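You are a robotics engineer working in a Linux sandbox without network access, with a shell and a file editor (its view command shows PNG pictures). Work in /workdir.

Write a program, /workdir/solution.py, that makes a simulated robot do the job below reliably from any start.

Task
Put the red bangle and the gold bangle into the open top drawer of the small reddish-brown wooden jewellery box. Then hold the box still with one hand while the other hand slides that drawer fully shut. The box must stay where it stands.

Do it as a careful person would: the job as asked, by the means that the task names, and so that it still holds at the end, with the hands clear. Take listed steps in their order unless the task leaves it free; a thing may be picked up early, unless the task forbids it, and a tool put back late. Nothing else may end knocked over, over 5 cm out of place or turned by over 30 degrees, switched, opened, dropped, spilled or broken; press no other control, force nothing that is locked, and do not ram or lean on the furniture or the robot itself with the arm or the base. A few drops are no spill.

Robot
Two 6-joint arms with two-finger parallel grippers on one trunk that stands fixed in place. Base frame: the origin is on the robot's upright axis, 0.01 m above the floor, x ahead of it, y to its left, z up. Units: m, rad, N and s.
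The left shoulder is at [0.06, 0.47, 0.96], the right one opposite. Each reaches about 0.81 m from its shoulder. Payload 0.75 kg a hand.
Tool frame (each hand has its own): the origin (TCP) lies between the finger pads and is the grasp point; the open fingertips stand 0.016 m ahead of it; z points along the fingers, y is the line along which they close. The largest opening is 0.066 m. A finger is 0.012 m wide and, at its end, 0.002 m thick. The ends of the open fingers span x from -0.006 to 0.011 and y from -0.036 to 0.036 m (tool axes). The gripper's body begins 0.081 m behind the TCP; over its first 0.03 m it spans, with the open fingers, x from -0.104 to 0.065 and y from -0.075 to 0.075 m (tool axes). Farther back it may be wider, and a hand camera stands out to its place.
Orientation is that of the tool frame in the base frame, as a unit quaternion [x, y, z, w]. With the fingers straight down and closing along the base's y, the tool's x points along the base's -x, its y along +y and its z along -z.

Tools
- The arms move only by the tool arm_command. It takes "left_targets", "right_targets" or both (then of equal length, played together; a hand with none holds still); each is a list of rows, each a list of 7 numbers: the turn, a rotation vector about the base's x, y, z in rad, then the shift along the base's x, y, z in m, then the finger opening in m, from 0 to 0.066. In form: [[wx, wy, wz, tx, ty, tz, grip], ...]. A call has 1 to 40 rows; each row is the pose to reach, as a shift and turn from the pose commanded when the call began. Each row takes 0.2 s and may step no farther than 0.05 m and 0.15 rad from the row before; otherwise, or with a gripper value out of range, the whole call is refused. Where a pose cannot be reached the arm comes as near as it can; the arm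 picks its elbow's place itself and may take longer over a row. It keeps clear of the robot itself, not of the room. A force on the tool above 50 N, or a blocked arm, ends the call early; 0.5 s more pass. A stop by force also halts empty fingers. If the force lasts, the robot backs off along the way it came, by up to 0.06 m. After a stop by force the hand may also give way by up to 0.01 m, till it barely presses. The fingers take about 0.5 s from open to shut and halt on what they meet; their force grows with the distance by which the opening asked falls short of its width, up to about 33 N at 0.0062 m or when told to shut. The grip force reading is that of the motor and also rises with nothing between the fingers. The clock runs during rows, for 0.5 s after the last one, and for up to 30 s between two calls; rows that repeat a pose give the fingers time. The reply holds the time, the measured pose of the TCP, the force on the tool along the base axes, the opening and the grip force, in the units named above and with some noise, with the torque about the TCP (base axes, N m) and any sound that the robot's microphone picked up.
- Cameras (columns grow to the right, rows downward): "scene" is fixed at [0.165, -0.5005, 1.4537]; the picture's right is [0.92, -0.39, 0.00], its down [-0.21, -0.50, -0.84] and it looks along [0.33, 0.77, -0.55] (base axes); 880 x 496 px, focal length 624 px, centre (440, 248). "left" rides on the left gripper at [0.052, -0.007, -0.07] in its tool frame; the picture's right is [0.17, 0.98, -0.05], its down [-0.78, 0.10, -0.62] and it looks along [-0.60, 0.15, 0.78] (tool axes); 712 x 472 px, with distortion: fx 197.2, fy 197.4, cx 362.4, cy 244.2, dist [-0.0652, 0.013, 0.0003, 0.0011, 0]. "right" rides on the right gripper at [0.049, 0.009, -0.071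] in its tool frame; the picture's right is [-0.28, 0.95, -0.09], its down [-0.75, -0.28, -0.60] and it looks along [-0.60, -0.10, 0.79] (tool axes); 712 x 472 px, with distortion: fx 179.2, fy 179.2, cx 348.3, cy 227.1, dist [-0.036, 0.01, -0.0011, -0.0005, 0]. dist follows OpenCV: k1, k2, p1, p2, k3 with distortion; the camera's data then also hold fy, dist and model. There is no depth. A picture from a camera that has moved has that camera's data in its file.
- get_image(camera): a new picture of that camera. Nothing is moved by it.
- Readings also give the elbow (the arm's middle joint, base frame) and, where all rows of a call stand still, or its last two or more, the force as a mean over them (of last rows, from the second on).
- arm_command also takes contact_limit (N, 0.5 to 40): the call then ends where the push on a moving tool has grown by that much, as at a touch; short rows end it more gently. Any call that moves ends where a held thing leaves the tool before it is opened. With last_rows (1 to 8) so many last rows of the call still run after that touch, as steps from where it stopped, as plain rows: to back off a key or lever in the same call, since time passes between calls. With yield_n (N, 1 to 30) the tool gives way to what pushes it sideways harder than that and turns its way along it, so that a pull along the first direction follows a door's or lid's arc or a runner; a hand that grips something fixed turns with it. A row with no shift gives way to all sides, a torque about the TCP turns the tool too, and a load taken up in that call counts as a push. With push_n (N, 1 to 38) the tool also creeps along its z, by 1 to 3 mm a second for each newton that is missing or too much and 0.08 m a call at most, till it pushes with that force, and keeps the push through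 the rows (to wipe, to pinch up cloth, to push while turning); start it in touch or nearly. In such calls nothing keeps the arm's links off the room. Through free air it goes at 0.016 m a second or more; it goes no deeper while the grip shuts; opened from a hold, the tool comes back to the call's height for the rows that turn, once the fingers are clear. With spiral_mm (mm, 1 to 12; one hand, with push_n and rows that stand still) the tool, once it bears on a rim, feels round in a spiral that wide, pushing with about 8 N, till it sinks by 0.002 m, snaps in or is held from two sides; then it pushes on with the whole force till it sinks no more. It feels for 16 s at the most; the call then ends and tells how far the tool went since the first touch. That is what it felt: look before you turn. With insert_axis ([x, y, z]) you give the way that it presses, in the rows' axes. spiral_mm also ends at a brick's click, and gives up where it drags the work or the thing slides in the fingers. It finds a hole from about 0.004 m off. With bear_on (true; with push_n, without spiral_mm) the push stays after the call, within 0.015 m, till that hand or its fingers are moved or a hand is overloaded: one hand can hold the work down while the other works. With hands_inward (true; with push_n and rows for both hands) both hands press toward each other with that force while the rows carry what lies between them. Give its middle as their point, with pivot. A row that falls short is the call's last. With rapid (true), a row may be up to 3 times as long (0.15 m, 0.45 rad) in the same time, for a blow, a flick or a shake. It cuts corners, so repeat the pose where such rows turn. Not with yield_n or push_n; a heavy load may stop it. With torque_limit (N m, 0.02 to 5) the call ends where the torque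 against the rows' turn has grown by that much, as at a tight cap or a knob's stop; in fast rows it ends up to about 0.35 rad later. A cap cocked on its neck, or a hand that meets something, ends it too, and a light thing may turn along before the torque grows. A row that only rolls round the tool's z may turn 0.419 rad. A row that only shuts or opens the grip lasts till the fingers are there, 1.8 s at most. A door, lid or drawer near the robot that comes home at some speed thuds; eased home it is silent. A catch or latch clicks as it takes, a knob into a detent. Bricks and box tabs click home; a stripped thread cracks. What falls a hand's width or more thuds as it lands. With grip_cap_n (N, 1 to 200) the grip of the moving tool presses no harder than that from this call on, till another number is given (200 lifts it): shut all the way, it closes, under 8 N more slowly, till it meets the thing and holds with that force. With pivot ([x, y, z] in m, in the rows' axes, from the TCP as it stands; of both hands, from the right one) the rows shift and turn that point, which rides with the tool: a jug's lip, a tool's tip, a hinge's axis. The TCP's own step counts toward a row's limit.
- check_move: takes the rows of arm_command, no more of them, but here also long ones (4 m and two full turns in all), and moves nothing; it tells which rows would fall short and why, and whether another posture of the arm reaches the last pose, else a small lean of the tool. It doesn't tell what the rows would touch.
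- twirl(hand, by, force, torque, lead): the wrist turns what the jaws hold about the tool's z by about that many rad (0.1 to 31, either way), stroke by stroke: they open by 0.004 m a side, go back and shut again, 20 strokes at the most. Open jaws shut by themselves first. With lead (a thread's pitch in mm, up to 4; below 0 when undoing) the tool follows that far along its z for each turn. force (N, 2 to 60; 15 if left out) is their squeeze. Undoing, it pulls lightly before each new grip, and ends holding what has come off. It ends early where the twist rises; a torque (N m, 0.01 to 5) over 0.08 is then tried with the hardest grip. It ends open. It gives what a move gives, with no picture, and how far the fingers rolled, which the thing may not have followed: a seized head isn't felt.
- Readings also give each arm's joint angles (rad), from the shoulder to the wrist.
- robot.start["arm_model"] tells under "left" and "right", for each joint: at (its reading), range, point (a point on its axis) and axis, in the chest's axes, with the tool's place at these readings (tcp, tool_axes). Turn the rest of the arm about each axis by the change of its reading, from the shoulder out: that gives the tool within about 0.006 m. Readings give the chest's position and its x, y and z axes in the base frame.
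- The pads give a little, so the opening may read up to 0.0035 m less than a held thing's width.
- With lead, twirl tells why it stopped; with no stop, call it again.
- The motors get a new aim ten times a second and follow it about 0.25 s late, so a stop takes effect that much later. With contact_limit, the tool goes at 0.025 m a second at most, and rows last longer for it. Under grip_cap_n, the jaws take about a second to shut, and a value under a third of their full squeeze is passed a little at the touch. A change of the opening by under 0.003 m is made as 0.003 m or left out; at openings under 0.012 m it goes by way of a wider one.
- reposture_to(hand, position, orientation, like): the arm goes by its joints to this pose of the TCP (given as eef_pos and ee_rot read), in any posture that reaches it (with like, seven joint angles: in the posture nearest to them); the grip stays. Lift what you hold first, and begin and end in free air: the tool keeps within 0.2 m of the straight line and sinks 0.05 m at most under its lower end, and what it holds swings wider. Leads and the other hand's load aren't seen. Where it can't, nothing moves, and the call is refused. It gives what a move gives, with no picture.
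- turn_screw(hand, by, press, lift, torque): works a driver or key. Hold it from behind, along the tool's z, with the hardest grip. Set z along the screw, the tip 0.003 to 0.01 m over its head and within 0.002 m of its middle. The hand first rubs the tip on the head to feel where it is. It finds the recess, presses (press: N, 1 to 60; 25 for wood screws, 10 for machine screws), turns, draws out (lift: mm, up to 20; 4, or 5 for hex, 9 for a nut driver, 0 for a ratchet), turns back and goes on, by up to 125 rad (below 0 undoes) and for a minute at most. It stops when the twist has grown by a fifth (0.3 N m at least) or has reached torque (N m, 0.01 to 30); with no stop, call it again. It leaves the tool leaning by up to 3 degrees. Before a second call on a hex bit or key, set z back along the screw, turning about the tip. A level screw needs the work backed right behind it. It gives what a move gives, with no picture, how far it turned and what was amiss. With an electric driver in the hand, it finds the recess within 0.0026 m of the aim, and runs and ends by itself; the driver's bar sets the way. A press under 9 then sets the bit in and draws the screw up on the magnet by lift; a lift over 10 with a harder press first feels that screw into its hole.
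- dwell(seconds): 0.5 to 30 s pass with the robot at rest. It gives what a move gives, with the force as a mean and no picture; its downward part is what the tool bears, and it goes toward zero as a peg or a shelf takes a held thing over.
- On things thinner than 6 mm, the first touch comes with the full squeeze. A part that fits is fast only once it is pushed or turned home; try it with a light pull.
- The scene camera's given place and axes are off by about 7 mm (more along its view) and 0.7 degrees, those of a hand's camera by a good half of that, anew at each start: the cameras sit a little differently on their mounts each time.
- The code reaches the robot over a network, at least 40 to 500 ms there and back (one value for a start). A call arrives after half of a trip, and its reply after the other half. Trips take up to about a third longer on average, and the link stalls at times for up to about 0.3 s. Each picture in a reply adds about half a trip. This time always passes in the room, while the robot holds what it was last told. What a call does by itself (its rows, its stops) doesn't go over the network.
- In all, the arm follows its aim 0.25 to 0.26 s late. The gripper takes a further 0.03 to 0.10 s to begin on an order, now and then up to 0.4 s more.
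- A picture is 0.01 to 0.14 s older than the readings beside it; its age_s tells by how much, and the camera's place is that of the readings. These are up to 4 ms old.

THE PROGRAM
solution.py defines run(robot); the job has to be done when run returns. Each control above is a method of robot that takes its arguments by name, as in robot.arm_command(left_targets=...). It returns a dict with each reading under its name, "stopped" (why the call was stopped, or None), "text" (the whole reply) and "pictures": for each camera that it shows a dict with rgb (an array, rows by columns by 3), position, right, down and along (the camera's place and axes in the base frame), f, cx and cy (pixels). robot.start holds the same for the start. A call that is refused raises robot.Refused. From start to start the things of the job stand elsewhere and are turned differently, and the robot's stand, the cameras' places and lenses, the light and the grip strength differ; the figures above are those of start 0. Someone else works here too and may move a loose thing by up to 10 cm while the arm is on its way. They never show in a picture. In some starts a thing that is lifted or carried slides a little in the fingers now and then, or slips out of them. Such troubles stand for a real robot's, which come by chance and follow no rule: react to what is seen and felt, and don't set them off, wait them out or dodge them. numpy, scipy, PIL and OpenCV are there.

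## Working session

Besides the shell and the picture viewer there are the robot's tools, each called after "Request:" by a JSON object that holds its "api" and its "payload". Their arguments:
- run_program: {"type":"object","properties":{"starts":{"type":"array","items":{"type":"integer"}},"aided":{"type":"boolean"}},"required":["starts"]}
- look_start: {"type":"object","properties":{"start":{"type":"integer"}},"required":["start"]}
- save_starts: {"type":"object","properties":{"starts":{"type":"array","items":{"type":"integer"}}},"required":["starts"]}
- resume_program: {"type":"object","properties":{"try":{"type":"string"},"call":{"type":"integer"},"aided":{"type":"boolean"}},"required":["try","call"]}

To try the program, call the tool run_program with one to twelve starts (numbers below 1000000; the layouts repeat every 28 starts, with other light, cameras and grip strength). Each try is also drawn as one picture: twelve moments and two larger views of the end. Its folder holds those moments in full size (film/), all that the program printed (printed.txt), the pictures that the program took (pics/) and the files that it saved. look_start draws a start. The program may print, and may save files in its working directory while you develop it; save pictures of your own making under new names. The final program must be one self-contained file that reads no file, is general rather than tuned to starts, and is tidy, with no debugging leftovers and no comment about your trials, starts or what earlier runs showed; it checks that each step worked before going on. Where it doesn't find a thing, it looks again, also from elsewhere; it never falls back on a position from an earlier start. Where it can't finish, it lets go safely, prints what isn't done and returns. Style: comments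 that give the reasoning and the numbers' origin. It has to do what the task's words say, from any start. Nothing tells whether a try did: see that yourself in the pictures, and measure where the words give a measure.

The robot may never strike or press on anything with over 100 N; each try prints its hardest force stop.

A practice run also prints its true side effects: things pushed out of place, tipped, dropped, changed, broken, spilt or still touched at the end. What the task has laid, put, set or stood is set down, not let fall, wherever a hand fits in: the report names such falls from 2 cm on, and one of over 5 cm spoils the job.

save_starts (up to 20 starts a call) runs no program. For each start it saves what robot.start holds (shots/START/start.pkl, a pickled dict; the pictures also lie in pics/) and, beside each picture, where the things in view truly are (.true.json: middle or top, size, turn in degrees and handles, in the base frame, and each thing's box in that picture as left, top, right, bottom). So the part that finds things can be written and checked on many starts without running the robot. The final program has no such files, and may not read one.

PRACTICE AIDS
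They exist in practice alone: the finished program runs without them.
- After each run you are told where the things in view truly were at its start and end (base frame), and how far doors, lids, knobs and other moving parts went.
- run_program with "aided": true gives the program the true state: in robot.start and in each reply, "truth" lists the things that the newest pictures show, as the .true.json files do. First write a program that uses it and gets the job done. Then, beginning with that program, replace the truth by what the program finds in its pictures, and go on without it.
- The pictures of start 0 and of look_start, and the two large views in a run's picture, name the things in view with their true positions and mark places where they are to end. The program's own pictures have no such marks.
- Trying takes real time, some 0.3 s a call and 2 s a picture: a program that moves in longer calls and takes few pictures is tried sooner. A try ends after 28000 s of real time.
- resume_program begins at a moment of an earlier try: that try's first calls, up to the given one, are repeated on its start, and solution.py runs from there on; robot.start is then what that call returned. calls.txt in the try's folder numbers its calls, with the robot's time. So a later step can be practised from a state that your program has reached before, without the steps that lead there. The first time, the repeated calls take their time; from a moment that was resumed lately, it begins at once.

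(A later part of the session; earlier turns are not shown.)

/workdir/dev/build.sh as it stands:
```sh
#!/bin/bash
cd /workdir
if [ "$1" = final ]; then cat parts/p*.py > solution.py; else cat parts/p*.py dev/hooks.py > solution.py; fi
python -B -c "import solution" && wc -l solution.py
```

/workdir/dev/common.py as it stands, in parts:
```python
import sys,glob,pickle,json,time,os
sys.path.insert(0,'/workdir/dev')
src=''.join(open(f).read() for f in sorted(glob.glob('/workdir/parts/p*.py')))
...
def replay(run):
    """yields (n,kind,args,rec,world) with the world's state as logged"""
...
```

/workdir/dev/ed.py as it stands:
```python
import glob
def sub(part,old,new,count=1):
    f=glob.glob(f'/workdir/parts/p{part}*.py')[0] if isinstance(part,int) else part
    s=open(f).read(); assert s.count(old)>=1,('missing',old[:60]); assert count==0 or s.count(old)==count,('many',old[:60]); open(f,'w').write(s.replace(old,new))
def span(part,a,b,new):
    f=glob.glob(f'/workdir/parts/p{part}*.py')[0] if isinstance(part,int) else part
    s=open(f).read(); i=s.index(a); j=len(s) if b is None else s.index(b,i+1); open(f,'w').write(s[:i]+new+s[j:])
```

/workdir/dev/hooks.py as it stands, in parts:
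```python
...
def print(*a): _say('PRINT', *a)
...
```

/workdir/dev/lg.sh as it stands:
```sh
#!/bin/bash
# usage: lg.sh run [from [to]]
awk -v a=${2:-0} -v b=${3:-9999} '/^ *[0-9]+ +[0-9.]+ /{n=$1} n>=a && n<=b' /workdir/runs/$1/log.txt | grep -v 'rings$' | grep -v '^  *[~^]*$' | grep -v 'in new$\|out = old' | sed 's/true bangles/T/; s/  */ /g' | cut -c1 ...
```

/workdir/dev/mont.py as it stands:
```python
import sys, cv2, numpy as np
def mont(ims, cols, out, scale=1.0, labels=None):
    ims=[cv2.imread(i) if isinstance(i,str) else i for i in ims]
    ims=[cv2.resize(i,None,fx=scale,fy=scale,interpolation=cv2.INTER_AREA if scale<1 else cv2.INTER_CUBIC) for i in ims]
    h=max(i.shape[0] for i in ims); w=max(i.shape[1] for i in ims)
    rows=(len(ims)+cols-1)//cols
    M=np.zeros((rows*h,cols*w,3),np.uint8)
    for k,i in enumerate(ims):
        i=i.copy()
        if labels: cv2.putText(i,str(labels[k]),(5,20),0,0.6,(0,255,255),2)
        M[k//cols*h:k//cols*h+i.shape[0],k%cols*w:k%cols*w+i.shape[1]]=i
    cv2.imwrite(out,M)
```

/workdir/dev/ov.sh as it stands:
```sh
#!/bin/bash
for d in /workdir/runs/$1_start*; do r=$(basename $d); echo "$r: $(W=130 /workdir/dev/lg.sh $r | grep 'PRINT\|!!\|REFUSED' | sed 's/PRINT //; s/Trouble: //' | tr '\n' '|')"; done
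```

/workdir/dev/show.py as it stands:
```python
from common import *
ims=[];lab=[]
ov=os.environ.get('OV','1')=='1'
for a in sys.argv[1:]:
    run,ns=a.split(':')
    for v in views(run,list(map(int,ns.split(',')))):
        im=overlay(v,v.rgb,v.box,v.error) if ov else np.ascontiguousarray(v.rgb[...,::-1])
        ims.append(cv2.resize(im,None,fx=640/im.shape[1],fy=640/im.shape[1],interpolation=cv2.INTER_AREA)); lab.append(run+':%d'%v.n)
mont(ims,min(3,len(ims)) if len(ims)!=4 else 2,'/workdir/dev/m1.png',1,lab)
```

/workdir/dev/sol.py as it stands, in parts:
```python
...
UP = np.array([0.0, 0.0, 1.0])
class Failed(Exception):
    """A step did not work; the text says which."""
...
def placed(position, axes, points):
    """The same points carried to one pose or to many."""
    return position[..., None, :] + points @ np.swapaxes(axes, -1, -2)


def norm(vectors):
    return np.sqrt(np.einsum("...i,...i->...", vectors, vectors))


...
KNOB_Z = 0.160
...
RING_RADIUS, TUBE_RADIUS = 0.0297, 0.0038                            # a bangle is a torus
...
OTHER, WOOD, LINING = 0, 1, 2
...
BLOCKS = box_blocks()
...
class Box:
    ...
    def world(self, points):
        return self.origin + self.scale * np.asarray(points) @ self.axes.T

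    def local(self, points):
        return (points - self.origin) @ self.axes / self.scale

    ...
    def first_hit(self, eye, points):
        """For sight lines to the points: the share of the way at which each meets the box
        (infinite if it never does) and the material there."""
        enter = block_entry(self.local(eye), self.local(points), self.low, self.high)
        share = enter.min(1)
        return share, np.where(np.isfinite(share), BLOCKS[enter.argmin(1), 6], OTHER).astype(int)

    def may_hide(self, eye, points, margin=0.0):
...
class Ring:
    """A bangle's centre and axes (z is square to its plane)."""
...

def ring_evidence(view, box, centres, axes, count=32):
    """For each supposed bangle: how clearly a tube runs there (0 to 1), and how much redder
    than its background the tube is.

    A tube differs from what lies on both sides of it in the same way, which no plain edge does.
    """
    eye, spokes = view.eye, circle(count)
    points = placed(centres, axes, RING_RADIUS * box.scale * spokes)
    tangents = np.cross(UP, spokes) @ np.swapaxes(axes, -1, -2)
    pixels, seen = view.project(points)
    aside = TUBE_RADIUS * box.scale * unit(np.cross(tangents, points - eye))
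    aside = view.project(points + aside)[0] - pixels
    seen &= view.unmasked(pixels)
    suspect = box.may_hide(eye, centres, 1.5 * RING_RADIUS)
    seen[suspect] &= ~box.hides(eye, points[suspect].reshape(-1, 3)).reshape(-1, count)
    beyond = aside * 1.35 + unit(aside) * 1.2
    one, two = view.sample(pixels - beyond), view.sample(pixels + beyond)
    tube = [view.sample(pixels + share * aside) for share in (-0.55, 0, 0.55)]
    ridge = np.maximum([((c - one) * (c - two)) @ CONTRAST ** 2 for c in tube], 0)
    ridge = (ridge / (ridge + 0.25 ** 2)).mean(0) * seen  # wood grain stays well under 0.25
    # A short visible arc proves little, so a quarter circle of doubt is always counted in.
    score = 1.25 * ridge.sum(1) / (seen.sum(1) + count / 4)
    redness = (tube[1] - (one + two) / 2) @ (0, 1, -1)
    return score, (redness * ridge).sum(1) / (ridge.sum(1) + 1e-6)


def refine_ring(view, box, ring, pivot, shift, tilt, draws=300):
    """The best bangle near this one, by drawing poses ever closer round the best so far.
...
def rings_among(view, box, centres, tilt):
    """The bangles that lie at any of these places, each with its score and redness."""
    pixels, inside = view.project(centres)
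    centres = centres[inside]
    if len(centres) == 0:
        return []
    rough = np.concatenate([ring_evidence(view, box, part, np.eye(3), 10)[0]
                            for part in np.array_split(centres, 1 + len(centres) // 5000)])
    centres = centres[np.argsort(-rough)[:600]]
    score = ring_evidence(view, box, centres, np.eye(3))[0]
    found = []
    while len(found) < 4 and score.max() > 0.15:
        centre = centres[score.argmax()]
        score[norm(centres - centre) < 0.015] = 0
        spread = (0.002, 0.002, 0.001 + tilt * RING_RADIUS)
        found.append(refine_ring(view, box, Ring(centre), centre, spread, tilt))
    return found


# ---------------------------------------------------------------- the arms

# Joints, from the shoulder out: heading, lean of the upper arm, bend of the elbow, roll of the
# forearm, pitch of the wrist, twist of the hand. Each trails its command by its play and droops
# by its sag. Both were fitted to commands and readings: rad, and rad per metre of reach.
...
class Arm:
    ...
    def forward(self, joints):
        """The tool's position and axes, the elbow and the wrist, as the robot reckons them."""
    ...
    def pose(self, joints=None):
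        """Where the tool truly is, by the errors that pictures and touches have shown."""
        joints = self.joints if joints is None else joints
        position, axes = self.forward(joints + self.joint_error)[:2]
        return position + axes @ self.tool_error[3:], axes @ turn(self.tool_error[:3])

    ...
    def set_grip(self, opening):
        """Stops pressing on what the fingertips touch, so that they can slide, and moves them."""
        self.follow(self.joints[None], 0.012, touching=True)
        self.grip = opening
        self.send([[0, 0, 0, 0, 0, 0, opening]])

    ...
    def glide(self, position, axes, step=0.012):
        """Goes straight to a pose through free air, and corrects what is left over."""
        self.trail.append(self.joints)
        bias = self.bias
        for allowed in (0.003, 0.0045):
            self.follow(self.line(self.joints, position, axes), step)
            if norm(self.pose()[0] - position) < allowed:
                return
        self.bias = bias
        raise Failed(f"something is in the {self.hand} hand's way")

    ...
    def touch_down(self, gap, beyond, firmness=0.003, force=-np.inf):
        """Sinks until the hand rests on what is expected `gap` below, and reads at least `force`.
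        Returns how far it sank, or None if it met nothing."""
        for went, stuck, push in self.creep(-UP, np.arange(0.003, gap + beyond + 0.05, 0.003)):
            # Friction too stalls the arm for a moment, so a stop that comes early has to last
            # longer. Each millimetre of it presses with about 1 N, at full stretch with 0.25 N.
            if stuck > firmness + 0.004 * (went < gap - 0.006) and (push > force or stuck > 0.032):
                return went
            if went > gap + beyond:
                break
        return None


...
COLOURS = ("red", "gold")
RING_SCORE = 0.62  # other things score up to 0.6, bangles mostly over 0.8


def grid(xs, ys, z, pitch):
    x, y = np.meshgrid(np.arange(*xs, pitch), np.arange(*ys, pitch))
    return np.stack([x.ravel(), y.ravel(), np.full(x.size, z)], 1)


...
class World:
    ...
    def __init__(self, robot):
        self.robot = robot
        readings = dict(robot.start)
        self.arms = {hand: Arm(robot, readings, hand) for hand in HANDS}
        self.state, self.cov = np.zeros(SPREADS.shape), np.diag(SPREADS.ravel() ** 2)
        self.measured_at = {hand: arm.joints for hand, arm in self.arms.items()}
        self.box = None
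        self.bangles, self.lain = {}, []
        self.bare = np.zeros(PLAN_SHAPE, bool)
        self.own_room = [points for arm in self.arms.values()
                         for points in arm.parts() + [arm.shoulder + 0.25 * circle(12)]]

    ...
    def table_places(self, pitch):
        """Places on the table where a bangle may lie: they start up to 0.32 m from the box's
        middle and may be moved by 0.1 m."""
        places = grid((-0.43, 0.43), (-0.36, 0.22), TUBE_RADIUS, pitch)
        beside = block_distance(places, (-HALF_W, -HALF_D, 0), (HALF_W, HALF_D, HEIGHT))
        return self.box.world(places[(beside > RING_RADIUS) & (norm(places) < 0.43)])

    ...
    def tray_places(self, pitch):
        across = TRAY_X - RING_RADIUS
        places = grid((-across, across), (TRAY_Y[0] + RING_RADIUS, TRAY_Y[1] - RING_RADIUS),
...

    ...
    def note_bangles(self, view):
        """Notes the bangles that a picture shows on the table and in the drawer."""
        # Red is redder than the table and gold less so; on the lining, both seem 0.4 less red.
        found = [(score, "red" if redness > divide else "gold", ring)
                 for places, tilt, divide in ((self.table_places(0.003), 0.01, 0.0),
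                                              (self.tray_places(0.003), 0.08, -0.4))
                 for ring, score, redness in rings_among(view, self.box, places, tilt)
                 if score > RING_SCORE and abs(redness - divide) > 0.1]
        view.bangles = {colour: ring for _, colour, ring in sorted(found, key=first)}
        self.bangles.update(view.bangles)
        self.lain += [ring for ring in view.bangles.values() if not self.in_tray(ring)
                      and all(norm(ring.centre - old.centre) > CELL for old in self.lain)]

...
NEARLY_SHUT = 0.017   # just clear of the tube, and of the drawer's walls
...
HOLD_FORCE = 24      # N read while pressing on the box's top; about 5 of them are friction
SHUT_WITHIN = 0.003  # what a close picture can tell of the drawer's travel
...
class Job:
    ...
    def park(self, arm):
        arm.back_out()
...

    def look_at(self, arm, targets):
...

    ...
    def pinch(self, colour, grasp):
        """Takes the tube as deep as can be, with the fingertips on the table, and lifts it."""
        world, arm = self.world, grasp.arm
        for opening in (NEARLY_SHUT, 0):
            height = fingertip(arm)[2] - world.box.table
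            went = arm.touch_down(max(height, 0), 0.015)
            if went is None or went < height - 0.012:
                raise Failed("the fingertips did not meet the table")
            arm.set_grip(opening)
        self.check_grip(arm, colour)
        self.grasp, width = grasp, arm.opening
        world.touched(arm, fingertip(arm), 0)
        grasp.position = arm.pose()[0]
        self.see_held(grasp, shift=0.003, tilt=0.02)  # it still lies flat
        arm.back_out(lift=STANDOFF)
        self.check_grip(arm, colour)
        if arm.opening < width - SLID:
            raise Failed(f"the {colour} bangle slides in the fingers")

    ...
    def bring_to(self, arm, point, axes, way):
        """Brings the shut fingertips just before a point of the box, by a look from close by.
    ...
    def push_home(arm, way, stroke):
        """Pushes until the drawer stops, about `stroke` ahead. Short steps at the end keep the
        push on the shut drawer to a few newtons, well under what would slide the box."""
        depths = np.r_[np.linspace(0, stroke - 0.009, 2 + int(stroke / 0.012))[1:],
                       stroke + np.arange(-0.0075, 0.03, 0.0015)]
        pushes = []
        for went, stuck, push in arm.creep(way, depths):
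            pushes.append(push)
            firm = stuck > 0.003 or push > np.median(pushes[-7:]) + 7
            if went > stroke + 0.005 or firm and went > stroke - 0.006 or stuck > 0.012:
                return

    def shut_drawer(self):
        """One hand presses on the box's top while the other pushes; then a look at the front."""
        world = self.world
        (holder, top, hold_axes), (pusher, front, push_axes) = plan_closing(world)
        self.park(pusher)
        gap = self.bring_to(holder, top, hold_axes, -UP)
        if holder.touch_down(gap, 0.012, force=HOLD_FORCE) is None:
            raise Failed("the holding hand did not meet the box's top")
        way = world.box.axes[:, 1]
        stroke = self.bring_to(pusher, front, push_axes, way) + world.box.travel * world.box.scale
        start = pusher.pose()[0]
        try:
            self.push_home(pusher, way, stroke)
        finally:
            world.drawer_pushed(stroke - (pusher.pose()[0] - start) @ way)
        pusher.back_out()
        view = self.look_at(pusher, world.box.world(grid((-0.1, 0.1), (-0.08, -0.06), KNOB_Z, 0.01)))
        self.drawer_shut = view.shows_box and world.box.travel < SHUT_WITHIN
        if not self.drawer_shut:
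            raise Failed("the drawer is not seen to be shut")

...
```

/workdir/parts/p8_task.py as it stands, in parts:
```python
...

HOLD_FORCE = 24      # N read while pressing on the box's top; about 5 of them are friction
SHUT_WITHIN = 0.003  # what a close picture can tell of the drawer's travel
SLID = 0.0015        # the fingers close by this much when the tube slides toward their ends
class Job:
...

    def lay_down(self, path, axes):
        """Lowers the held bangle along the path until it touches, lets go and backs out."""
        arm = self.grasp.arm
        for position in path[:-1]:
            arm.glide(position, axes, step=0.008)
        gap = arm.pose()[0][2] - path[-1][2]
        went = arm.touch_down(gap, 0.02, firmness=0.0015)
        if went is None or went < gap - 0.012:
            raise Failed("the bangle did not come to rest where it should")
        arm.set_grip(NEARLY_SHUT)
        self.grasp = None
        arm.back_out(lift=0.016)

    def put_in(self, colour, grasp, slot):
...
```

```bash
cd /workdir && python - <<'E'
import sys; sys.path.insert(0,'dev')
from ed import *
sub(4,'''def ring_evidence(view, box, centres, axes, count=32):
    """For each supposed bangle: how clearly a tube runs there (0 to 1), and how much redder
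    than its background the tube is.
''','''def ring_evidence(view, box, centres, axes, count=32, radius=RING_RADIUS):
    """For each supposed bangle: how clearly a tube runs there (0 to 1), and how much more red
    than yellow the tube is.
''')
sub(4,"placed(centres, axes, RING_RADIUS * box.scale * spokes)","placed(centres, axes, radius * box.scale * spokes)")
sub(4,"redness = (tube[1] - (one + two) / 2) @ (0, 1, -1)","redness = tube[1] @ (0, 1, -1)")
sub(4,'''        found.append(refine_ring(view, box, Ring(centre), centre, spread, tilt))
''','''        ring, clearness, redness = refine_ring(view, box, Ring(centre), centre, spread, tilt)
        # Among clutter any circle finds some lines, but the inside of a bangle is plain.
        clutter = ring_evidence(view, box, ring.centre[None], ring.axes, radius=RING_RADIUS / 2)[0]
        found.append((ring, clearness - max(clutter.item() - 0.25, 0), redness))
''')
sub(6,'''RING_SCORE = 0.62  # other things score up to 0.6, bangles mostly over 0.8
''','''# Bangles mostly score over 0.8; other things up to 0.6 on the table and 0.7 in the drawer.
TABLE_SCORE, TRAY_SCORE = 0.64, 0.74
RED_FROM = 0.28  # redness is about 0.9 for the red bangle and -0.3 for the gold one
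''')
sub(6,'''        self.bangles, self.lain = {}, []
''','''        self.bangles, self.lain = {}, []
        self.expected = dict.fromkeys(COLOURS, np.zeros(3))
''')
span(6,'''        # Red is redder than the table''','''        self.lain += [''','''        found = []
        for places, tilt, least in ((self.table_places(0.003), 0.01, TABLE_SCORE),
                                    (self.tray_places(0.003), 0.08, TRAY_SCORE)):
            for ring, score, redness in rings_among(view, self.box, places, tilt):
                # Where a bangle was last seen or laid, less evidence will do.
                red, gold = (int(norm(ring.centre - self.expected[each]) < 0.02) for each in COLOURS)
                if score + 0.12 * (red or gold) > least:
                    colour = "red" if redness + 0.15 * (red - gold) > RED_FROM else "gold"
                    found.append((score, colour, ring))
        view.bangles = {colour: ring for _, colour, ring in sorted(found, key=first)}
        self.bangles.update(view.bangles)
        self.expected.update({colour: ring.centre for colour, ring in view.bangles.items()})
''')
sub(2,'''        share = enter.min(1)
        return share, np.where(np.isfinite(share), BLOCKS[enter.argmin(1), 6], OTHER).astype(int)
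''','''        share, material = enter.min(1), BLOCKS[enter.argmin(1), 6]
        if self.travel < 0.02:  # the lining is then in the dark
            material[material == LINING] = WOOD
        return share, np.where(np.isfinite(share), material, OTHER).astype(int)
''')
sub(5,"for allowed in (0.003, 0.0045):","for allowed in (0.003, 0.0045, 0.0055):")
sub(5,"stuck > 0.032","stuck > 0.028")
sub(8,"HOLD_FORCE = 24 ","HOLD_FORCE = 16 ")
sub(8,"SHUT_WITHIN = 0.003","SHUT_WITHIN = 0.004")
sub(8,'''    def lay_down(self, path, axes):''','''    def lay_down(self, colour, path, axes):''')
sub(8,'''        arm.set_grip(NEARLY_SHUT)
        self.grasp = None
''','''        arm.set_grip(NEARLY_SHUT)
        self.world.expected[colour] = placed(*arm.pose(), self.grasp.held.centre)[0]
        self.grasp = None
''')
E
grep -n "colour" parts/p8_task.py | wc -l
```

```text
38
```

```bash
cd /workdir && python - <<'E'
import sys; sys.path.insert(0,'dev')
from ed import *
sub(8,'''    def lay_down(self, colour, path, axes):''','''    def lay_down(self, path, axes):''')
sub(8,"self.world.expected[colour] = placed","self.world.expected[self.carried] = placed")
sub(8,'''        self.grasp = None
        self.stowed''','''        self.grasp = self.carried = None
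        self.stowed''')
sub(8,"self.grasp, width = grasp, arm.opening","self.grasp, self.carried, width = grasp, colour, arm.opening")
sub(8,"went > stroke + 0.005 or","went > stroke + 0.012 or")
span(8,'''        self.park(pusher)
''','''        start = pusher.pose()[0]''','''        self.park(pusher)
        gap = self.bring_to(holder, top, hold_axes, -UP)
        way = world.box.axes[:, 1]
        stroke = self.bring_to(pusher, front, push_axes, way) + world.box.travel * world.box.scale
        if holder.touch_down(gap, 0.012, firmness=0.008, force=HOLD_FORCE) is None:
            raise Failed("the holding hand did not meet the box's top")
''')
span(8,'''        view = self.look_at(pusher, world''','''        if not self.drawer_shut:
            raise''','''        face = world.box.world(grid((-0.1, 0.1), (-0.08, -0.06), KNOB_Z, 0.01))
        self.drawer_shut = (any(self.look_at(pusher, face).shows_box for _ in range(3))
                            and world.box.travel < SHUT_WITHIN)
''')
E
dev/build.sh
```

```text
1851 solution.py
```

Request:
{"api": "run_program", "payload": {"starts": [1,14,16,17,18,20,22,23], "aided": true}}

```text
start 1: the program ran to its end; ended at 127 s after 65 calls; force stops 0; side effects: none; picture: runs/012_start1/film.png
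truly, at the start (base frame, m): bangle middle [0.439, 0.154, 0.846], turned -71.0 degrees; jewels drawer4 top [0.577, 0.054, 1.004], turned -32.0 degrees; bangle middle [0.696, -0.169, 0.846], turned 73.0 degrees; jewelry chest middle [0.631, 0.14, 0.947], turned -32.0 degrees; jewelry chest top drawer middle [0.567, 0.037, 1.011], slid to 0.099 (shut 0.0, open 0.108); alarm clock middle [0.557, 0.361, 0.922], turned -24.0 degrees
truly, at the end (base frame, m): bangle middle [0.555, 0.091, 1.008], turned -54.0 degrees; jewels drawer4 top [0.577, 0.054, 1.004], turned -32.0 degrees; bangle middle [0.696, -0.169, 0.846], turned 73.0 degrees; jewelry chest middle [0.631, 0.14, 0.947], turned -32.0 degrees; jewelry chest top drawer middle [0.567, 0.038, 1.011], slid to 0.098 (shut 0.0, open 0.108)
truly, parts that move: jewelry chest top drawer slides from 0 (shut) to 108 (open) mm: 99 at the start, 98 to 99 on the way, 98 at the end; jewelry chest third drawer slides from 0 (shut) to 108 (open) mm: 0 at the start, 0 to 0 on the way, 0 at the end; jewelry chest second drawer slides from 0 (shut) to 108 (open) mm: 0 at the start, 0 to 0 on the way, 0 at the end; jewelry chest bottom drawer slides from 0 (shut) to 108 (open) mm: 0 at the start, 0 to 0 on the way, 0 at the end; bureau top left drawer slides from 0 (shut) to 349 (open) mm: 0 at the start, 0 to 0 on the way, 0 at the end

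start 14: the program ran to its end; ended at 557 s after 245 calls; force stops 0; side effects: bangle on the floor; picture: runs/012_start14/film.png
truly, at the start (base frame, m): bangle middle [0.476, 0.267, 0.736], turned -94.0 degrees; jewels drawer4 top [0.595, 0.033, 0.874], turned -21.0 degrees; bangle middle [0.581, -0.048, 0.736], turned -169.0 degrees; jewelry chest middle [0.63, 0.123, 0.825], turned -21.0 degrees; jewelry chest top drawer middle [0.589, 0.017, 0.881], slid to 0.0941 (shut 0.0, open 0.094); jewelry chest third drawer middle [0.623, 0.105, 0.84], slid to 0.0 (shut 0.0, open 0.094); alarm clock middle [0.567, 0.344, 0.803], turned -76.0 degrees; jewelry chest second drawer middle [0.623, 0.105, 0.799], slid to 0.0 (shut 0.0, open 0.094)
truly, at the end (base frame, m): bangle middle [0.57, 0.063, 0.878], turned -101.0 degrees; jewels drawer4 top [0.595, 0.034, 0.874], turned -21.0 degrees; bangle middle [0.452, -0.281, 0.031], turned 128.0 degrees; jewelry chest middle [0.63, 0.123, 0.825], turned -21.0 degrees; jewelry chest top drawer middle [0.589, 0.018, 0.881], slid to 0.0929 (shut 0.0, open 0.094)
truly, parts that move: jewelry chest top drawer slides from 0 (shut) to 94 (open) mm: 94.1 at the start, 92.9 to 94.1 on the way, 92.9 at the end; jewelry chest third drawer slides from 0 (shut) to 94 (open) mm: 0 at the start, 0 to 0 on the way, 0 at the end; jewelry chest second drawer slides from 0 (shut) to 94 (open) mm: 0 at the start, 0 to 0 on the way, 0 at the end; jewelry chest bottom drawer slides from 0 (shut) to 94 (open) mm: 0 at the start, 0 to 0 on the way, 0 at the end; bureau top left drawer slides from 0 (shut) to 305 (open) mm: 0 at the start, 0 to 0 on the way, 0 at the end; bureau middle left drawer slides from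 0 (shut) to 305 (open) mm: 0 at the start, 0 to 0 on the way, 0 at the end; bureau top centre drawer slides from 0 (shut) to 305 (open) mm: -0 at the start, -0 to -0 on the way, -0 at the end

start 16: the program ran to its end; ended at 342 s after 208 calls; force stops 0; side effects: none; picture: runs/012_start16/film.png
truly, at the start (base frame, m): bangle middle [0.526, 0.144, 0.835], turned 86.0 degrees; jewels drawer4 top [0.508, -0.083, 0.991], turned -98.0 degrees; bangle middle [0.491, -0.264, 0.835], turned 161.0 degrees; jewelry chest middle [0.617, -0.098, 0.935], turned -98.0 degrees; jewelry chest top drawer middle [0.489, -0.08, 0.999], slid to 0.107 (shut 0.0, open 0.107); finger ring middle [0.464, -0.12, 0.994], turned -95.0 degrees; finger ring middle [0.465, -0.067, 0.994], turned -99.0 degrees; finger ring middle [0.471, -0.017, 0.994], turned -98.0 degrees; jewelry chest third drawer middle [0.595, -0.095, 0.952], slid to 0.0 (shut 0.0, open 0.107); jewelry chest second drawer middle [0.595, -0.095, 0.906], slid to 0.0 (shut 0.0, open 0.107)
truly, at the end (base frame, m): bangle middle [0.638, -0.054, 0.996], turned 73.0 degrees; bangle middle [0.627, -0.138, 0.996], turned 77.0 degrees; jewelry chest middle [0.617, -0.098, 0.935], turned -98.0 degrees; jewelry chest top drawer middle [0.595, -0.095, 0.999], slid to 0.0 (shut 0.0, open 0.107)
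truly, parts that move: jewelry chest top drawer slides from 0 (shut) to 107 (open) mm: 107 at the start, -0 to 107 on the way, 0 at the end; jewelry chest third drawer slides from 0 (shut) to 107 (open) mm: 0 at the start, 0 to 0 on the way, 0 at the end; jewelry chest second drawer slides from 0 (shut) to 107 (open) mm: 0 at the start, 0 to 0 on the way, 0 at the end; jewelry chest bottom drawer slides from 0 (shut) to 107 (open) mm: 0 at the start, 0 to 0 on the way, 0 at the end; bureau top left drawer slides from 0 (shut) to 346 (open) mm: 0 at the start, 0 to 0 on the way, 0 at the end

start 17: the program ran to its end; ended at 197 s after 129 calls; force stops 0; side effects: none; picture: runs/012_start17/film.png
truly, at the start (base frame, m): bangle middle [0.566, 0.197, 0.865], turned 19.0 degrees; jewels drawer4 top [0.438, 0.022, 1.025], turned -123.0 degrees; bangle middle [0.504, -0.276, 0.865], turned 16.0 degrees; jewelry chest middle [0.53, -0.039, 0.968], turned -123.0 degrees; jewelry chest top drawer middle [0.422, 0.033, 1.033], slid to 0.1068 (shut 0.0, open 0.109); finger ring middle [0.433, 0.1, 1.028], turned -123.0 degrees; finger ring middle [0.406, 0.055, 1.028], turned -124.0 degrees
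truly, at the end (base frame, m): bangle middle [0.571, -0.009, 1.029], turned -2.0 degrees; bangle middle [0.521, -0.083, 1.029], turned 18.0 degrees; jewelry chest middle [0.53, -0.039, 0.968], turned -123.0 degrees; jewelry chest top drawer middle [0.511, -0.026, 1.033], slid to 0.0 (shut 0.0, open 0.109)
truly, parts that move: jewelry chest top drawer slides from 0 (shut) to 109 (open) mm: 106.8 at the start, -0 to 106.8 on the way, 0 at the end; jewelry chest second drawer slides from 0 (shut) to 109 (open) mm: 0 at the start, 0 to 0 on the way, 0 at the end; jewelry chest bottom drawer slides from 0 (shut) to 109 (open) mm: 0 at the start, 0 to 0 on the way, 0 at the end; jewelry chest third drawer slides from 0 (shut) to 109 (open) mm: 0 at the start, 0 to 0 on the way, 0 at the end; bureau top left drawer slides from 0 (shut) to 353 (open) mm: 0 at the start, 0 to 0 on the way, 0 at the end; bureau top centre drawer slides from 0 (shut) to 353 (open) mm: 0 at the start, 0 to 0 on the way, 0 at the end

start 18: the program ran to its end; ended at 295 s after 193 calls; force stops 0; side effects: none; picture: runs/012_start18/film.png
truly, at the start (base frame, m): bangle middle [0.548, 0.145, 0.845], turned 94.0 degrees; jewels drawer4 top [0.514, -0.117, 1.001], turned -100.0 degrees; bangle middle [0.446, -0.24, 0.845], turned -117.0 degrees; jewelry chest middle [0.619, -0.135, 0.945], turned -100.0 degrees; jewelry chest top drawer middle [0.495, -0.114, 1.008], slid to 0.104 (shut 0.0, open 0.106); finger ring middle [0.469, -0.152, 1.004], turned -97.0 degrees; television middle [0.641, -0.702, 1.091], turned -95.0 degrees; finger ring middle [0.472, -0.1, 1.004], turned -101.0 degrees
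truly, at the end (base frame, m): bangle middle [0.625, -0.177, 1.005], turned 2.0 degrees; bangle middle [0.641, -0.097, 1.005], turned -146.0 degrees; jewelry chest middle [0.62, -0.135, 0.945], turned -100.0 degrees; jewelry chest top drawer middle [0.598, -0.131, 1.008], slid to 0.0 (shut 0.0, open 0.106)
truly, parts that move: jewelry chest top drawer slides from 0 (shut) to 106 (open) mm: 104 at the start, -0 to 104 on the way, 0 at the end; jewelry chest third drawer slides from 0 (shut) to 106 (open) mm: 0 at the start, 0 to 0 on the way, 0 at the end; jewelry chest second drawer slides from 0 (shut) to 106 (open) mm: 0 at the start, 0 to 0 on the way, 0 at the end; jewelry chest bottom drawer slides from 0 (shut) to 106 (open) mm: 0 at the start, 0 to 0 on the way, 0 at the end; bureau top left drawer slides from 0 (shut) to 344 (open) mm: 0 at the start, 0 to 0 on the way, 0 at the end; bureau middle left drawer slides from 0 (shut) to 344 (open) mm: 0 at the start, 0 to 0 on the way, 0 at the end; bureau top centre drawer slides from 0 (shut) to 344 (open) mm: 0 at the start, 0 to 0 on the way, 0 at the end

start 20: the program ran to its end; ended at 230 s after 123 calls; force stops 0; side effects: none; picture: runs/012_start20/film.png
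truly, at the start (base frame, m): bangle middle [0.303, 0.193, 0.875], turned -104.0 degrees; jewels drawer4 top [0.51, 0.03, 1.036], turned -52.0 degrees; bangle middle [0.519, -0.121, 0.875], turned 77.0 degrees; jewelry chest middle [0.592, 0.095, 0.978], turned -52.0 degrees; jewelry chest top drawer middle [0.495, 0.018, 1.043], slid to 0.1014 (shut 0.0, open 0.11); alarm clock middle [0.63, 0.303, 0.952], turned -7.0 degrees
truly, at the end (base frame, m): bangle middle [0.581, 0.142, 1.04], turned -110.0 degrees; bangle middle [0.634, 0.066, 1.04], turned 95.0 degrees; jewelry chest middle [0.593, 0.095, 0.978], turned -52.0 degrees; jewelry chest top drawer middle [0.575, 0.081, 1.043], slid to 0.0 (shut 0.0, open 0.11); finger ring middle [0.514, 0.113, 1.039], turned -51.0 degrees
truly, parts that move: jewelry chest top drawer slides from 0 (shut) to 110 (open) mm: 101.4 at the start, -0 to 101.4 on the way, 0 at the end; jewelry chest third drawer slides from 0 (shut) to 110 (open) mm: 0 at the start, 0 to 0 on the way, 0 at the end; jewelry chest second drawer slides from 0 (shut) to 110 (open) mm: 0 at the start, 0 to 0 on the way, 0 at the end; jewelry chest bottom drawer slides from 0 (shut) to 110 (open) mm: 0 at the start, 0 to 0 on the way, 0 at the end; bureau top left drawer slides from 0 (shut) to 356 (open) mm: 0 at the start, 0 to 0 on the way, 0 at the end; bureau top centre drawer slides from 0 (shut) to 356 (open) mm: 0 at the start, 0 to 0 on the way, 0 at the end

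start 22: the program ran to its end; ended at 247 s after 130 calls; force stops 0; side effects: none; picture: runs/012_start22/film.png
truly, at the start (base frame, m): bangle middle [0.439, 0.085, 0.861], turned 166.0 degrees; jewels drawer4 top [0.567, 0.012, 1.022], turned -42.0 degrees; bangle middle [0.667, -0.193, 0.861], turned 24.0 degrees; jewelry chest middle [0.643, 0.097, 0.964], turned -42.0 degrees; jewelry chest top drawer middle [0.554, -0.003, 1.03], slid to 0.1103 (shut 0.0, open 0.11)
truly, at the end (base frame, m): bangle middle [0.616, 0.142, 1.026], turned 170.0 degrees; bangle middle [0.684, 0.079, 1.026], turned 62.0 degrees; jewelry chest middle [0.643, 0.098, 0.964], turned -42.0 degrees; jewelry chest top drawer middle [0.628, 0.081, 1.03], slid to 0.0 (shut 0.0, open 0.11)
truly, parts that move: jewelry chest top drawer slides from 0 (shut) to 110 (open) mm: 110.3 at the start, -0 to 110.3 on the way, 0 at the end; jewelry chest third drawer slides from 0 (shut) to 110 (open) mm: 0 at the start, 0 to 0 on the way, 0 at the end; jewelry chest second drawer slides from 0 (shut) to 110 (open) mm: 0 at the start, 0 to 0 on the way, 0 at the end; jewelry chest bottom drawer slides from 0 (shut) to 110 (open) mm: 0 at the start, 0 to 0 on the way, 0 at the end; bureau top left drawer slides from 0 (shut) to 357 (open) mm: 0 at the start, 0 to 0 on the way, 0 at the end; bureau top centre drawer slides from 0 (shut) to 357 (open) mm: 0 at the start, 0 to 0 on the way, 0 at the end

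start 23: the program ran to its end; ended at 253 s after 136 calls; force stops 0; side effects: none; picture: runs/012_start23/film.png
truly, at the start (base frame, m): bangle middle [0.369, 0.046, 0.872], turned -9.0 degrees; jewels drawer4 top [0.524, 0.011, 1.033], turned -46.0 degrees; bangle middle [0.534, -0.103, 0.872], turned 13.0 degrees; jewelry chest middle [0.605, 0.09, 0.975], turned -46.0 degrees; jewelry chest top drawer middle [0.51, -0.003, 1.041], slid to 0.1103 (shut 0.0, open 0.11); alarm clock middle [0.555, 0.346, 0.95], turned -37.0 degrees
truly, at the end (base frame, m): bangle middle [0.66, 0.087, 1.037], turned -7.0 degrees; bangle middle [0.598, 0.149, 1.037], turned 25.0 degrees; jewelry chest middle [0.622, 0.106, 0.975], turned -39.0 degrees; jewelry chest top drawer middle [0.607, 0.088, 1.041], slid to 0.0005 (shut 0.0, open 0.11)
truly, parts that move: jewelry chest top drawer slides from 0 (shut) to 110 (open) mm: 110.3 at the start, -0 to 110.3 on the way, 0.5 at the end; jewelry chest third drawer slides from 0 (shut) to 110 (open) mm: 0 at the start, 0 to 0 on the way, 0 at the end; jewelry chest second drawer slides from 0 (shut) to 110 (open) mm: 0 at the start, 0 to 0.2 on the way, 0.2 at the end; jewelry chest bottom drawer slides from 0 (shut) to 110 (open) mm: 0 at the start, 0 to 0.1 on the way, 0.1 at the end; bureau top left drawer slides from 0 (shut) to 357 (open) mm: 0 at the start, 0 to 0 on the way, 0 at the end; bureau top centre drawer slides from 0 (shut) to 357 (open) mm: 0 at the start, 0 to 0 on the way, 0 at the end
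```

```bash
cd /workdir && dev/ov.sh 012 | cut -c1-420; W=420 dev/lg.sh 012_start23 | grep -A9 shut_drawer;  W=200 dev/lg.sh 012_start1 48 62 | cut -c1-150
```

```text
012_start1:  57 91.5 no hand can take the gold bangle to the drawer| 59 101.5 no hand can take the gold bangle to the drawer| 60 101.5 no hand can take the gold bangle to the drawer| 61 101.5 no hand can take the gold bangle to the drawer| 62 101.5 no hand can take the gold bangle to the drawer| 63 101.5 no hand can take the gold bangle to the drawer| 64 101.5 no hand can take the gold bangle to the drawer| 65 101.5 
012_start14:  74 120.7 !! arm_command stopped in row 14 (right hand): the held thing left the tool; the commanded pose is now the measured one | 74 120.7 the right arm stopped: stopped in row 14 (right hand): the held thing left the tool; the commanded pose i| 75 124.7 !! arm_command None {'heard': 'thud, thud'}|103 198.5 the gold bangle is nowhere in sight|130 269.2 the gold bangle is nowhere in sight|157 333.7 the 
012_start16:  41 78.0 the red bangle cannot go into the drawer as it is held| 74 133.7 the red bangle cannot go into the drawer as it is held|208 341.4 Done.|
012_start17: 129 196.6 Done.|
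012_start18:  36 66.9 the fingers don't hold the red bangle|193 295.3 Done.|
012_start20: 123 230.3 Done.|
012_start22: 130 246.5 Done.|
012_start23: 112 208.2 !! arm_command None {'heard': 'thud'}|136 253.0 Done.|
 84 157.7 == shut_drawer
 85 166.1 travel right [-0 3 2] q [1.30 -0.19 1.42 0.01 1.90 -0.01] bias [-1 1 -4 -1 2 -0] open 0.017
 86 171.8 travel left [2 2 -3] q [-0.69 0.74 0.54 0.07 1.12 0.74] bias [1 -0 3 -4 -6 1] open 0.0
 87 171.8 view left ok 0.66 72 boxerr [3.2 -1.9 -1.8 0.1 -1.4 -0.8] cam [0.7 -2.4 -1.2 -2.8 3.1 -0.6] T [35 -90 154]t0 [-43 -83 154]t0
 88 174.2 glide left [2 0 1] F [22 -18 9]
 89 179.4 travel right [-0 1 0] q [0.56 0.37 1.55 1.30 0.54 -0.65] bias [-2 0 -2 -0 2 3] open 0.0
 90 179.4 view right ok 0.74 44 boxerr [5.2 -3.3 -2.0 -0.0 -1.4 -0.7] cam [-1.2 5.1 -8.2 21.0 -4.1 0.3] T [34 -90 154]t0 [-45 -83 154]t0 [-44 -18 25]t0
 91 181.7 glide right [1 -1 -1] F [-12 -8 0]
101 193.3 feel left exp 12.7 went 8.9 0.6/1.7/8 4.7/0.0/11 7.7/0.0/12 8.9/1.1/11 9.1/3.1/12 9.5/5.0/13 7.9/8.8/13 9.3/9.7/14 8.8/12.4/15 8.9/14.5/16 
112 208.2 !! arm_command None {'heard': 'thud'}
 53 85.6 feel left exp 8.1 went 19.4 3.1/0.0/3 4.7/0.6/4 8.8/0.0/4 11.8/0.0/4 13.7/0.4/4 18.7/0.0/4 19.4/1.5/6 
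 55 87.5 grip left 0.017 0.0174 0.1
 56 91.5 back left [-0 -0 -0][10 -10 -0][-1 -0 4] open 0.0174
 57 91.5 view left ok 0.60 156 boxerr [0.0 -5.4 0.2 0.2 -2.4 -0.9] cam [-0.0 -1.0 0.4 -0.0 -6.0 0.5] T [-39 -71 154]t0 [200 -207 3]t0
 57 91.5 rings [192 -212 3] 0.76/-0.22 [-118 143 3] 0.44/0.20 [-150 210 3] 0.40/0.15
 57 91.5 rings [-36 -75 150] 0.96/1.47 [-32 -88 148] 0.63/1.07 [-42 -67 146] 0.78/1.38
 57 91.5 PRINT Trouble: no hand can take the gold bangle to the drawer
 57 91.5 == clear_hands
 58 101.5 travel left [1 -2 -0] q [-1.30 -0.19 1.44 0.00 1.90 0.00] bias [-0 -1 5 4 2 -2] open 0.0174
 59 101.5 view scene ok 0.82 201 boxerr [-0.1 -6.0 0.4 0.1 -2.5 -1.9] cam [-0.1 -0.5 0.1 -0.2 2.1 -1.7] T [-39 -71 154]t0 [200 -207 3]t0
 59 101.5 rings [203 -210 4] 0.95/-0.65 [320 51 3] 0.44/-0.16 [375 41 3] 0.45/-0.17
 59 101.5 rings [-36 -73 150] 0.93/0.97 [-27 -63 148] 0.56/0.77 [-42 -64 147] 0.78/1.10 [19 -59 145] 0.61/1.08
 59 101.5 PRINT Trouble: no hand can take the gold bangle to the drawer
 59 101.5 == clear_hands
 60 101.5 view scene ok 0.82 200 boxerr [-0.3 -6.4 0.4 0.1 -2.5 -2.5] cam [-0.1 -0.5 0.1 0.0 2.2 -1.9] T [-39 -71 154]t0 [200 -206 3]t0
 60 101.5 rings [203 -210 4] 0.95/-0.65 [376 41 3] 0.45/-0.17 [277 60 4] 0.42/-0.37
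 60 101.5 rings [-36 -73 149] 0.93/0.98 [-27 -58 145] 0.62/0.83 [-32 -85 159] 0.93/0.96 [19 -59 145] 0.62/1.12
 60 101.5 PRINT Trouble: no hand can take the gold bangle to the drawer
 60 101.5 == clear_hands
 61 101.5 view scene ok 0.82 200 boxerr [-0.5 -6.7 0.4 0.1 -2.5 -2.8] cam [-0.1 -0.5 0.1 0.1 2.2 -1.8] T [-39 -70 154]t0 [200 -206 3]t0
 61 101.5 rings [203 -210 4] 0.95/-0.65 [375 41 3] 0.46/-0.17 [276 60 4] 0.43/-0.39
 61 101.5 rings [-36 -72 150] 0.93/0.98 [-24 -66 149] 0.41/0.79 [18 -58 145] 0.61/1.10
 61 101.5 PRINT Trouble: no hand can take the gold bangle to the drawer
 61 101.5 == clear_hands
 62 101.5 view scene ok 0.82 200 boxerr [-0.5 -6.7 0.4 0.1 -2.5 -2.8] cam [-0.1 -0.5 0.2 0.2 2.2 -1.9] T [-39 -70 154]t0 [200 -206 3]t0
 62 101.5 rings [203 -210 4] 0.95/-0.66 [375 39 4] 0.44/-0.17 [276 60 4] 0.42/-0.36
 62 101.5 rings [-36 -72 149] 0.93/0.98 [-32 -85 159] 0.93/0.95 [19 -59 145] 0.61/1.09
 62 101.5 PRINT Trouble: no hand can take the gold bangle to the drawer
 62 101.5 == clear_hands
```

```bash
cd /workdir && W=520 dev/lg.sh 012_start23 112 136 | grep -v rings; W=200 dev/lg.sh 012_start14 55 77 | grep -v rings; W=200 dev/lg.sh 012_start16 22 43 | grep -v rings;  W=200 dev/lg.sh 012_start18 24 39 | grep -v rings
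```

```text
112 208.2 !! arm_command None {'heard': 'thud'}
128 226.6 push right 120.4 10.3/0.0/15 19.9/0.0/15 30.6/0.0/16 40.4/0.0/17 50.4/0.0/17 61.8/0.0/18 70.4/0.0/17 79.1/0.0/18 89.7/0.0/19 100.0/0.0/20 109.3/0.0/28 110.6/0.0/29 112.6/0.0/30 114.2/0.0/30 115.4/0.0/30 117.0/0.0/31 117.5/0.6/30 120.4/0.0/31 122.0/0.0/33 123.5/0.0/32 125.0/0.0/30 126.6/0.0/32 127.7/0.0/32 128.4/0.5/32 130.6/0.0/33 132.2/0.0/32 133.5/0.0/32 
129 231.6 back right [-1 1 1] open 0.0
130 234.1 back left [-2 1 0] open 0.0
131 239.8 travel left [2 1 1] q [-1.29 -0.21 1.44 -0.00 1.89 0.01] bias [-6 6 -1 1 0 -9] open 0.0
132 242.8 travel right [-1 1 -0] q [0.96 0.57 0.85 -0.19 0.87 0.18] bias [-1 -4 9 -6 -12 3] open 0.0
133 242.8 view right NO 0.36 94 boxerr [-11.8 -19.3 -2.0 -7.0 -1.4 -0.4] cam [0.6 3.5 -7.6 15.2 -6.4 1.6] T [31 32 154]t0 [-48 31 154]t0
134 246.3 travel right [2 -3 -2] q [0.58 0.60 0.80 0.31 0.94 -0.26] bias [2 -2 3 -2 -9 5] open 0.0
135 246.3 view right ok 0.52 81 boxerr [-9.9 -15.6 -1.5 -7.2 -1.3 -4.6] cam [-0.4 4.0 -7.7 20.1 -7.2 0.1] T [32 29 154]t0 [-47 27 154]t0
135 246.3 == clear_hands
136 253.0 travel right [1 0 2] q [1.29 -0.20 1.43 0.00 1.90 0.00] bias [5 -1 6 -2 -8 4] open 0.0
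136 253.0 PRINT Done.
136 253.0 real 556 cpu 27
 55 99.8 travel right [-1 -3 -0] q [0.59 1.11 0.95 0.37 0.48 2.60] bias [1 9 -8 -3 -3 2] open 0.0359
 56 99.8 view right NO 0.71 13 boxerr [-2.5 -3.0 1.4 0.4 -1.4 2.1] cam [0.4 -0.9 -1.0 0.8 1.0 0.7] T [-35 -77 151]t0 [16 -183 2]t0 [-37 -13 22]t0
 57 101.3 glide right [2 -0 -0] F [-15 -10 6]
 58 101.3 view right NO 0.00 0 boxerr [-2.5 -3.0 1.4 0.4 -1.4 2.1] cam [0.4 -0.9 -1.0 0.7 1.0 0.6] T [-35 -77 151]t0 [16 -183 2]t0 [-37 -13 22]t0
 59 102.6 glide right [1 -1 -3] F [-20 -11 8]
 59 102.6 == pinch gold
 65 107.1 feel right exp 9.6 went 10.6 3.0/0.0/8 6.2/0.0/8 9.2/0.0/7 10.5/1.0/11 11.6/2.1/12 10.6/5.4/18 
 67 109.0 grip right 0.017 0.0169 0.0
 69 110.5 feel right exp 0.0 went 0.9 [2 2 0][-9 -5 8]0.0/2.2/11 0.9/3.6/13 
 71 112.2 grip right 0 0.0055 32.6
 71 112.2 touched gap -0.7
 72 112.2 view right NO 0.00 0 boxerr [-2.5 -3.0 1.3 0.4 -1.3 2.1] cam [0.4 -0.9 -1.0 1.3 1.2 0.4] T [-35 -77 151]t0 [23 -176 5]t5 [-37 -13 22]t0
 72 112.2 held [0.2 -28.2 13.1] -> [4.9 -29.0 11.0] tilt 1 at [24 -177 8] score 0.81/-0.69 open 0.0055
 73 114.7 back right [1 0 0][-11 -7 6][-1 2 -2] open 0.0055
 73 114.7 == put_in gold
 74 120.7 !! arm_command stopped in row 14 (right hand): the held thing left the tool; the commanded pose is now the measured one {'heard': 'thud'}
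 74 120.7 PRINT Trouble: the right arm stopped: stopped in row 14 (right hand): the held thing left the tool; the commanded pose is now the measured one
 74 120.7 == clear_hands
 75 124.7 !! arm_command None {'heard': 'thud, thud'}
 76 128.3 travel right [1 1 19] q [1.29 -0.16 1.34 0.01 1.98 -0.01] bias [7 -24 30 -6 -30 10] open 0.0
 22 54.9 view left NO 0.56 20 boxerr [-3.3 -2.6 1.1 -0.5 -1.2 -0.3] cam [-0.1 0.0 0.3 1.4 1.1 -4.4] T [-211 -113 3]t0 [166 -90 3]t0
 23 56.8 glide left [-0 -1 -0] F [2 -1 5]
 24 56.8 view left NO 0.49 16 boxerr [-3.3 -2.6 1.1 -0.5 -1.2 -0.3] cam [-0.1 0.0 0.3 1.5 1.1 -4.3] T [-211 -113 3]t0 [166 -90 3]t0 [-40 -14 22]t0
 25 58.5 glide left [-0 -1 -0] F [2 -2 6]
 25 58.5 == pinch red
 31 64.2 feel left exp 12.1 went 9.8 3.0/0.0/5 6.0/0.0/5 7.5/0.8/6 10.3/0.2/7 10.2/2.6/11 9.8/5.2/15 
 33 66.3 grip left 0.017 0.0184 3.5
 35 68.4 feel left exp 1.7 went 0.6 [1 0 0][-2 1 8]0.7/1.5/12 0.6/3.9/15 
 37 70.5 grip left 0 0.0079 23.0
 37 70.5 touched gap 1.9
 38 70.5 view left NO 0.54 13 boxerr [-3.4 -2.8 1.6 -0.5 -1.2 -0.3] cam [-0.1 -0.0 0.3 0.5 1.1 -3.7] T [-213 -114 3]t1 [166 -90 2]t0
 38 70.5 held [0.5 -32.2 12.7] -> [0.8 -34.4 17.3] tilt 1 at [-219 -109 0] score 0.83/0.93 open 0.0079
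 39 73.2 back left [0 0 1][2 -2 6][-0 3 -2] open 0.0079
 39 73.2 == put_in red
 40 78.0 travel left [-2 -4 1] q [-1.04 0.88 0.54 0.47 0.96 2.42] bias [0 -4 9 5 -0 -6] open 0.0076
 41 78.0 view left ok 0.68 79 boxerr [-1.4 -2.0 2.6 -0.5 -1.1 -0.1] cam [-0.5 0.5 -0.4 -0.9 6.2 -6.8] T [-30 -129 214]t13 [167 -91 1]t0
 41 78.0 held [0.8 -34.4 17.3] -> [1.8 -31.8 18.0] tilt 6 at [-29 -127 213] score 0.76/0.94 open 0.0076
 41 78.0 PRINT Trouble: the red bangle cannot go into the drawer as it is held
 41 78.0 == clear_hands
 41 78.0 == put_on_table
 42 83.0 travel left [1 3 1] q [-0.76 0.73 1.31 0.60 0.64 2.15] bias [-2 -0 2 -1 3 -1] open 0.0076
 42 83.0 lay tilt 37 tip 6 [-215 -110 -1]
 43 84.8 glide left [-0 -0 -0] F [2 -2 5]
 27 59.3 feel left exp 8.9 went 5.4 2.2/0.1/4 3.6/0.9/5 5.6/1.1/6 5.4/3.6/8 
 29 61.1 grip left 0.017 0.017 0.0
 34 65.1 feel left exp 3.0 went 8.2 [0 -0 -1][2 -4 5]1.6/0.7/5 3.1/1.4/5 6.3/0.4/5 8.8/0.2/7 8.2/3.1/9 
 36 66.9 grip left 0 0.0 18.4
 36 66.9 PRINT Trouble: the fingers don't hold the red bangle
 36 66.9 == clear_hands
 37 69.3 back left [-0 -1 -1][-1 -2 8][1 2 -0] open 0.0
 38 74.3 travel left [1 0 0] q [-1.30 -0.21 1.45 0.01 1.89 -0.01] bias [-1 4 -4 4 3 -2] open 0.0
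 39 74.3 view scene ok 0.77 207 boxerr [5.1 0.9 -1.2 -0.0 -0.5 -1.9] cam [-0.1 -0.2 -0.1 -2.1 0.2 -10.4] T [-242 -114 5]t0 [125 -145 5]t0
 39 74.3 plan red left cost 0.3 up [-0.45 0.00 -0.89] out [0 0 50]
```

```bash
cd /workdir && cat > /tmp/z.py <<'E'
import sys; sys.path.insert(0,'/workdir/dev')
from common import *
for n,kind,k,r,w in replay('012_start14'):
    a=w.arms['right']
    if kind=='follow' and n==73: c0=r['command']; print(w.box.local(a.pose()[0]))
    if kind=='arm_command' and n==74:
        rows=np.array(k['right_targets']); print((w.box.local(a.forward(c0)[0]+rows[:,3:6])*1e3).round()[::2].tolist()); print(w.box.local(a.pose()[0]),a.opening, r['text'][:100])
E
python /tmp/z.py; W=200 dev/lg.sh 012_start18 14 24 | grep -v 'rings.*14[0-9]\]'| cut -c1-170; python dev/show.py 012_start14:58,72 012_start18:20 012_start23:90
```

```text
[ 0.035 -0.209  0.065]
[[31.0, -213.0, 121.0], [15.0, -232.0, 160.0], [-9.0, -228.0, 203.0], [-36.0, -229.0, 246.0], [-21.0, -224.0, 243.0], [20.0, -212.0, 270.0], [23.0, -187.0, 272.0], [1.0, -149.0, 248.0]]
[ 0.025 -0.191  0.261] 0.0 time: 120.7
left_eef_pos: [0.1195, 0.2551, 1.1575]
left_ee_rot: [0.603, 0.798, -0.002, 0.002]
left_w
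 14 28.0 view right ok 0.53 191 boxerr [5.7 0.8 -1.1 -0.1 -0.5 -0.8] cam [0.0 0.0 -2.2 -6.4 -0.6 2.0] T [-242 -115 5]t0 [125 -146 5]t0
 14 28.0 rings [126 -142 4] 0.96/-0.60 [-237 -115 3] 0.75/0.78
 14 28.0 plan red left cost 1.2 up [0.60 0.00 -0.80] out [0 0 50]
 15 36.4 travel right [1 -1 4] q [1.29 -0.20 1.43 0.00 1.91 -0.01] bias [3 4 -1 -3 0 1] open 0.066
 16 41.8 travel left [-0 -0 -1] q [-0.79 0.82 1.10 0.64 0.85 1.94] bias [2 0 4 -2 -6 1] open 0.036
 17 41.8 view left NO 0.47 26 boxerr [5.7 0.8 -1.1 -0.1 -0.5 -0.8] cam [0.1 -0.9 3.5 -5.0 5.3 4.9] T [-242 -115 5]t0 [125 -146 5]t0
 17 41.8 rings [-254 -121 4] 0.76/0.90 [107 -156 4] 0.49/-0.08 [92 -150 5] 0.52/-0.02 [-260 -126 4] 0.44/0.58
 17 41.8 plan red left cost 1.4 up [-0.71 0.00 -0.71] out [0 0 50]
 19 53.1 travel left [1 1 -1] q [-0.76 0.69 1.36 0.77 0.55 -1.20] bias [-0 -1 4 2 -3 -4] open 0.036
 20 53.1 view left NO 0.41 24 boxerr [5.7 0.8 -1.1 -0.1 -0.5 -0.8] cam [-0.0 -1.5 3.6 -0.3 4.0 4.2] T [-242 -115 5]t0 [125 -146 5]t0
 20 53.1 rings [-251 -118 3] 0.96/0.82 [-208 186 5] 0.41/0.16 [-256 210 4] 0.42/0.18 [-229 150 4] 0.41/0.13
 21 54.8 glide left [-2 1 -2] F [-7 9 4]
 22 54.8 view left NO 0.46 19 boxerr [5.7 0.8 -1.1 -0.1 -0.5 -0.8] cam [0.0 -1.5 3.7 0.0 3.9 4.0] T [-242 -115 5]t0 [125 -146 5]t0
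 22 54.8 rings [-251 -117 2] 0.95/0.80
 23 56.2 glide left [-2 -1 -1] F [-9 8 4]
 23 56.2 == pinch red
```

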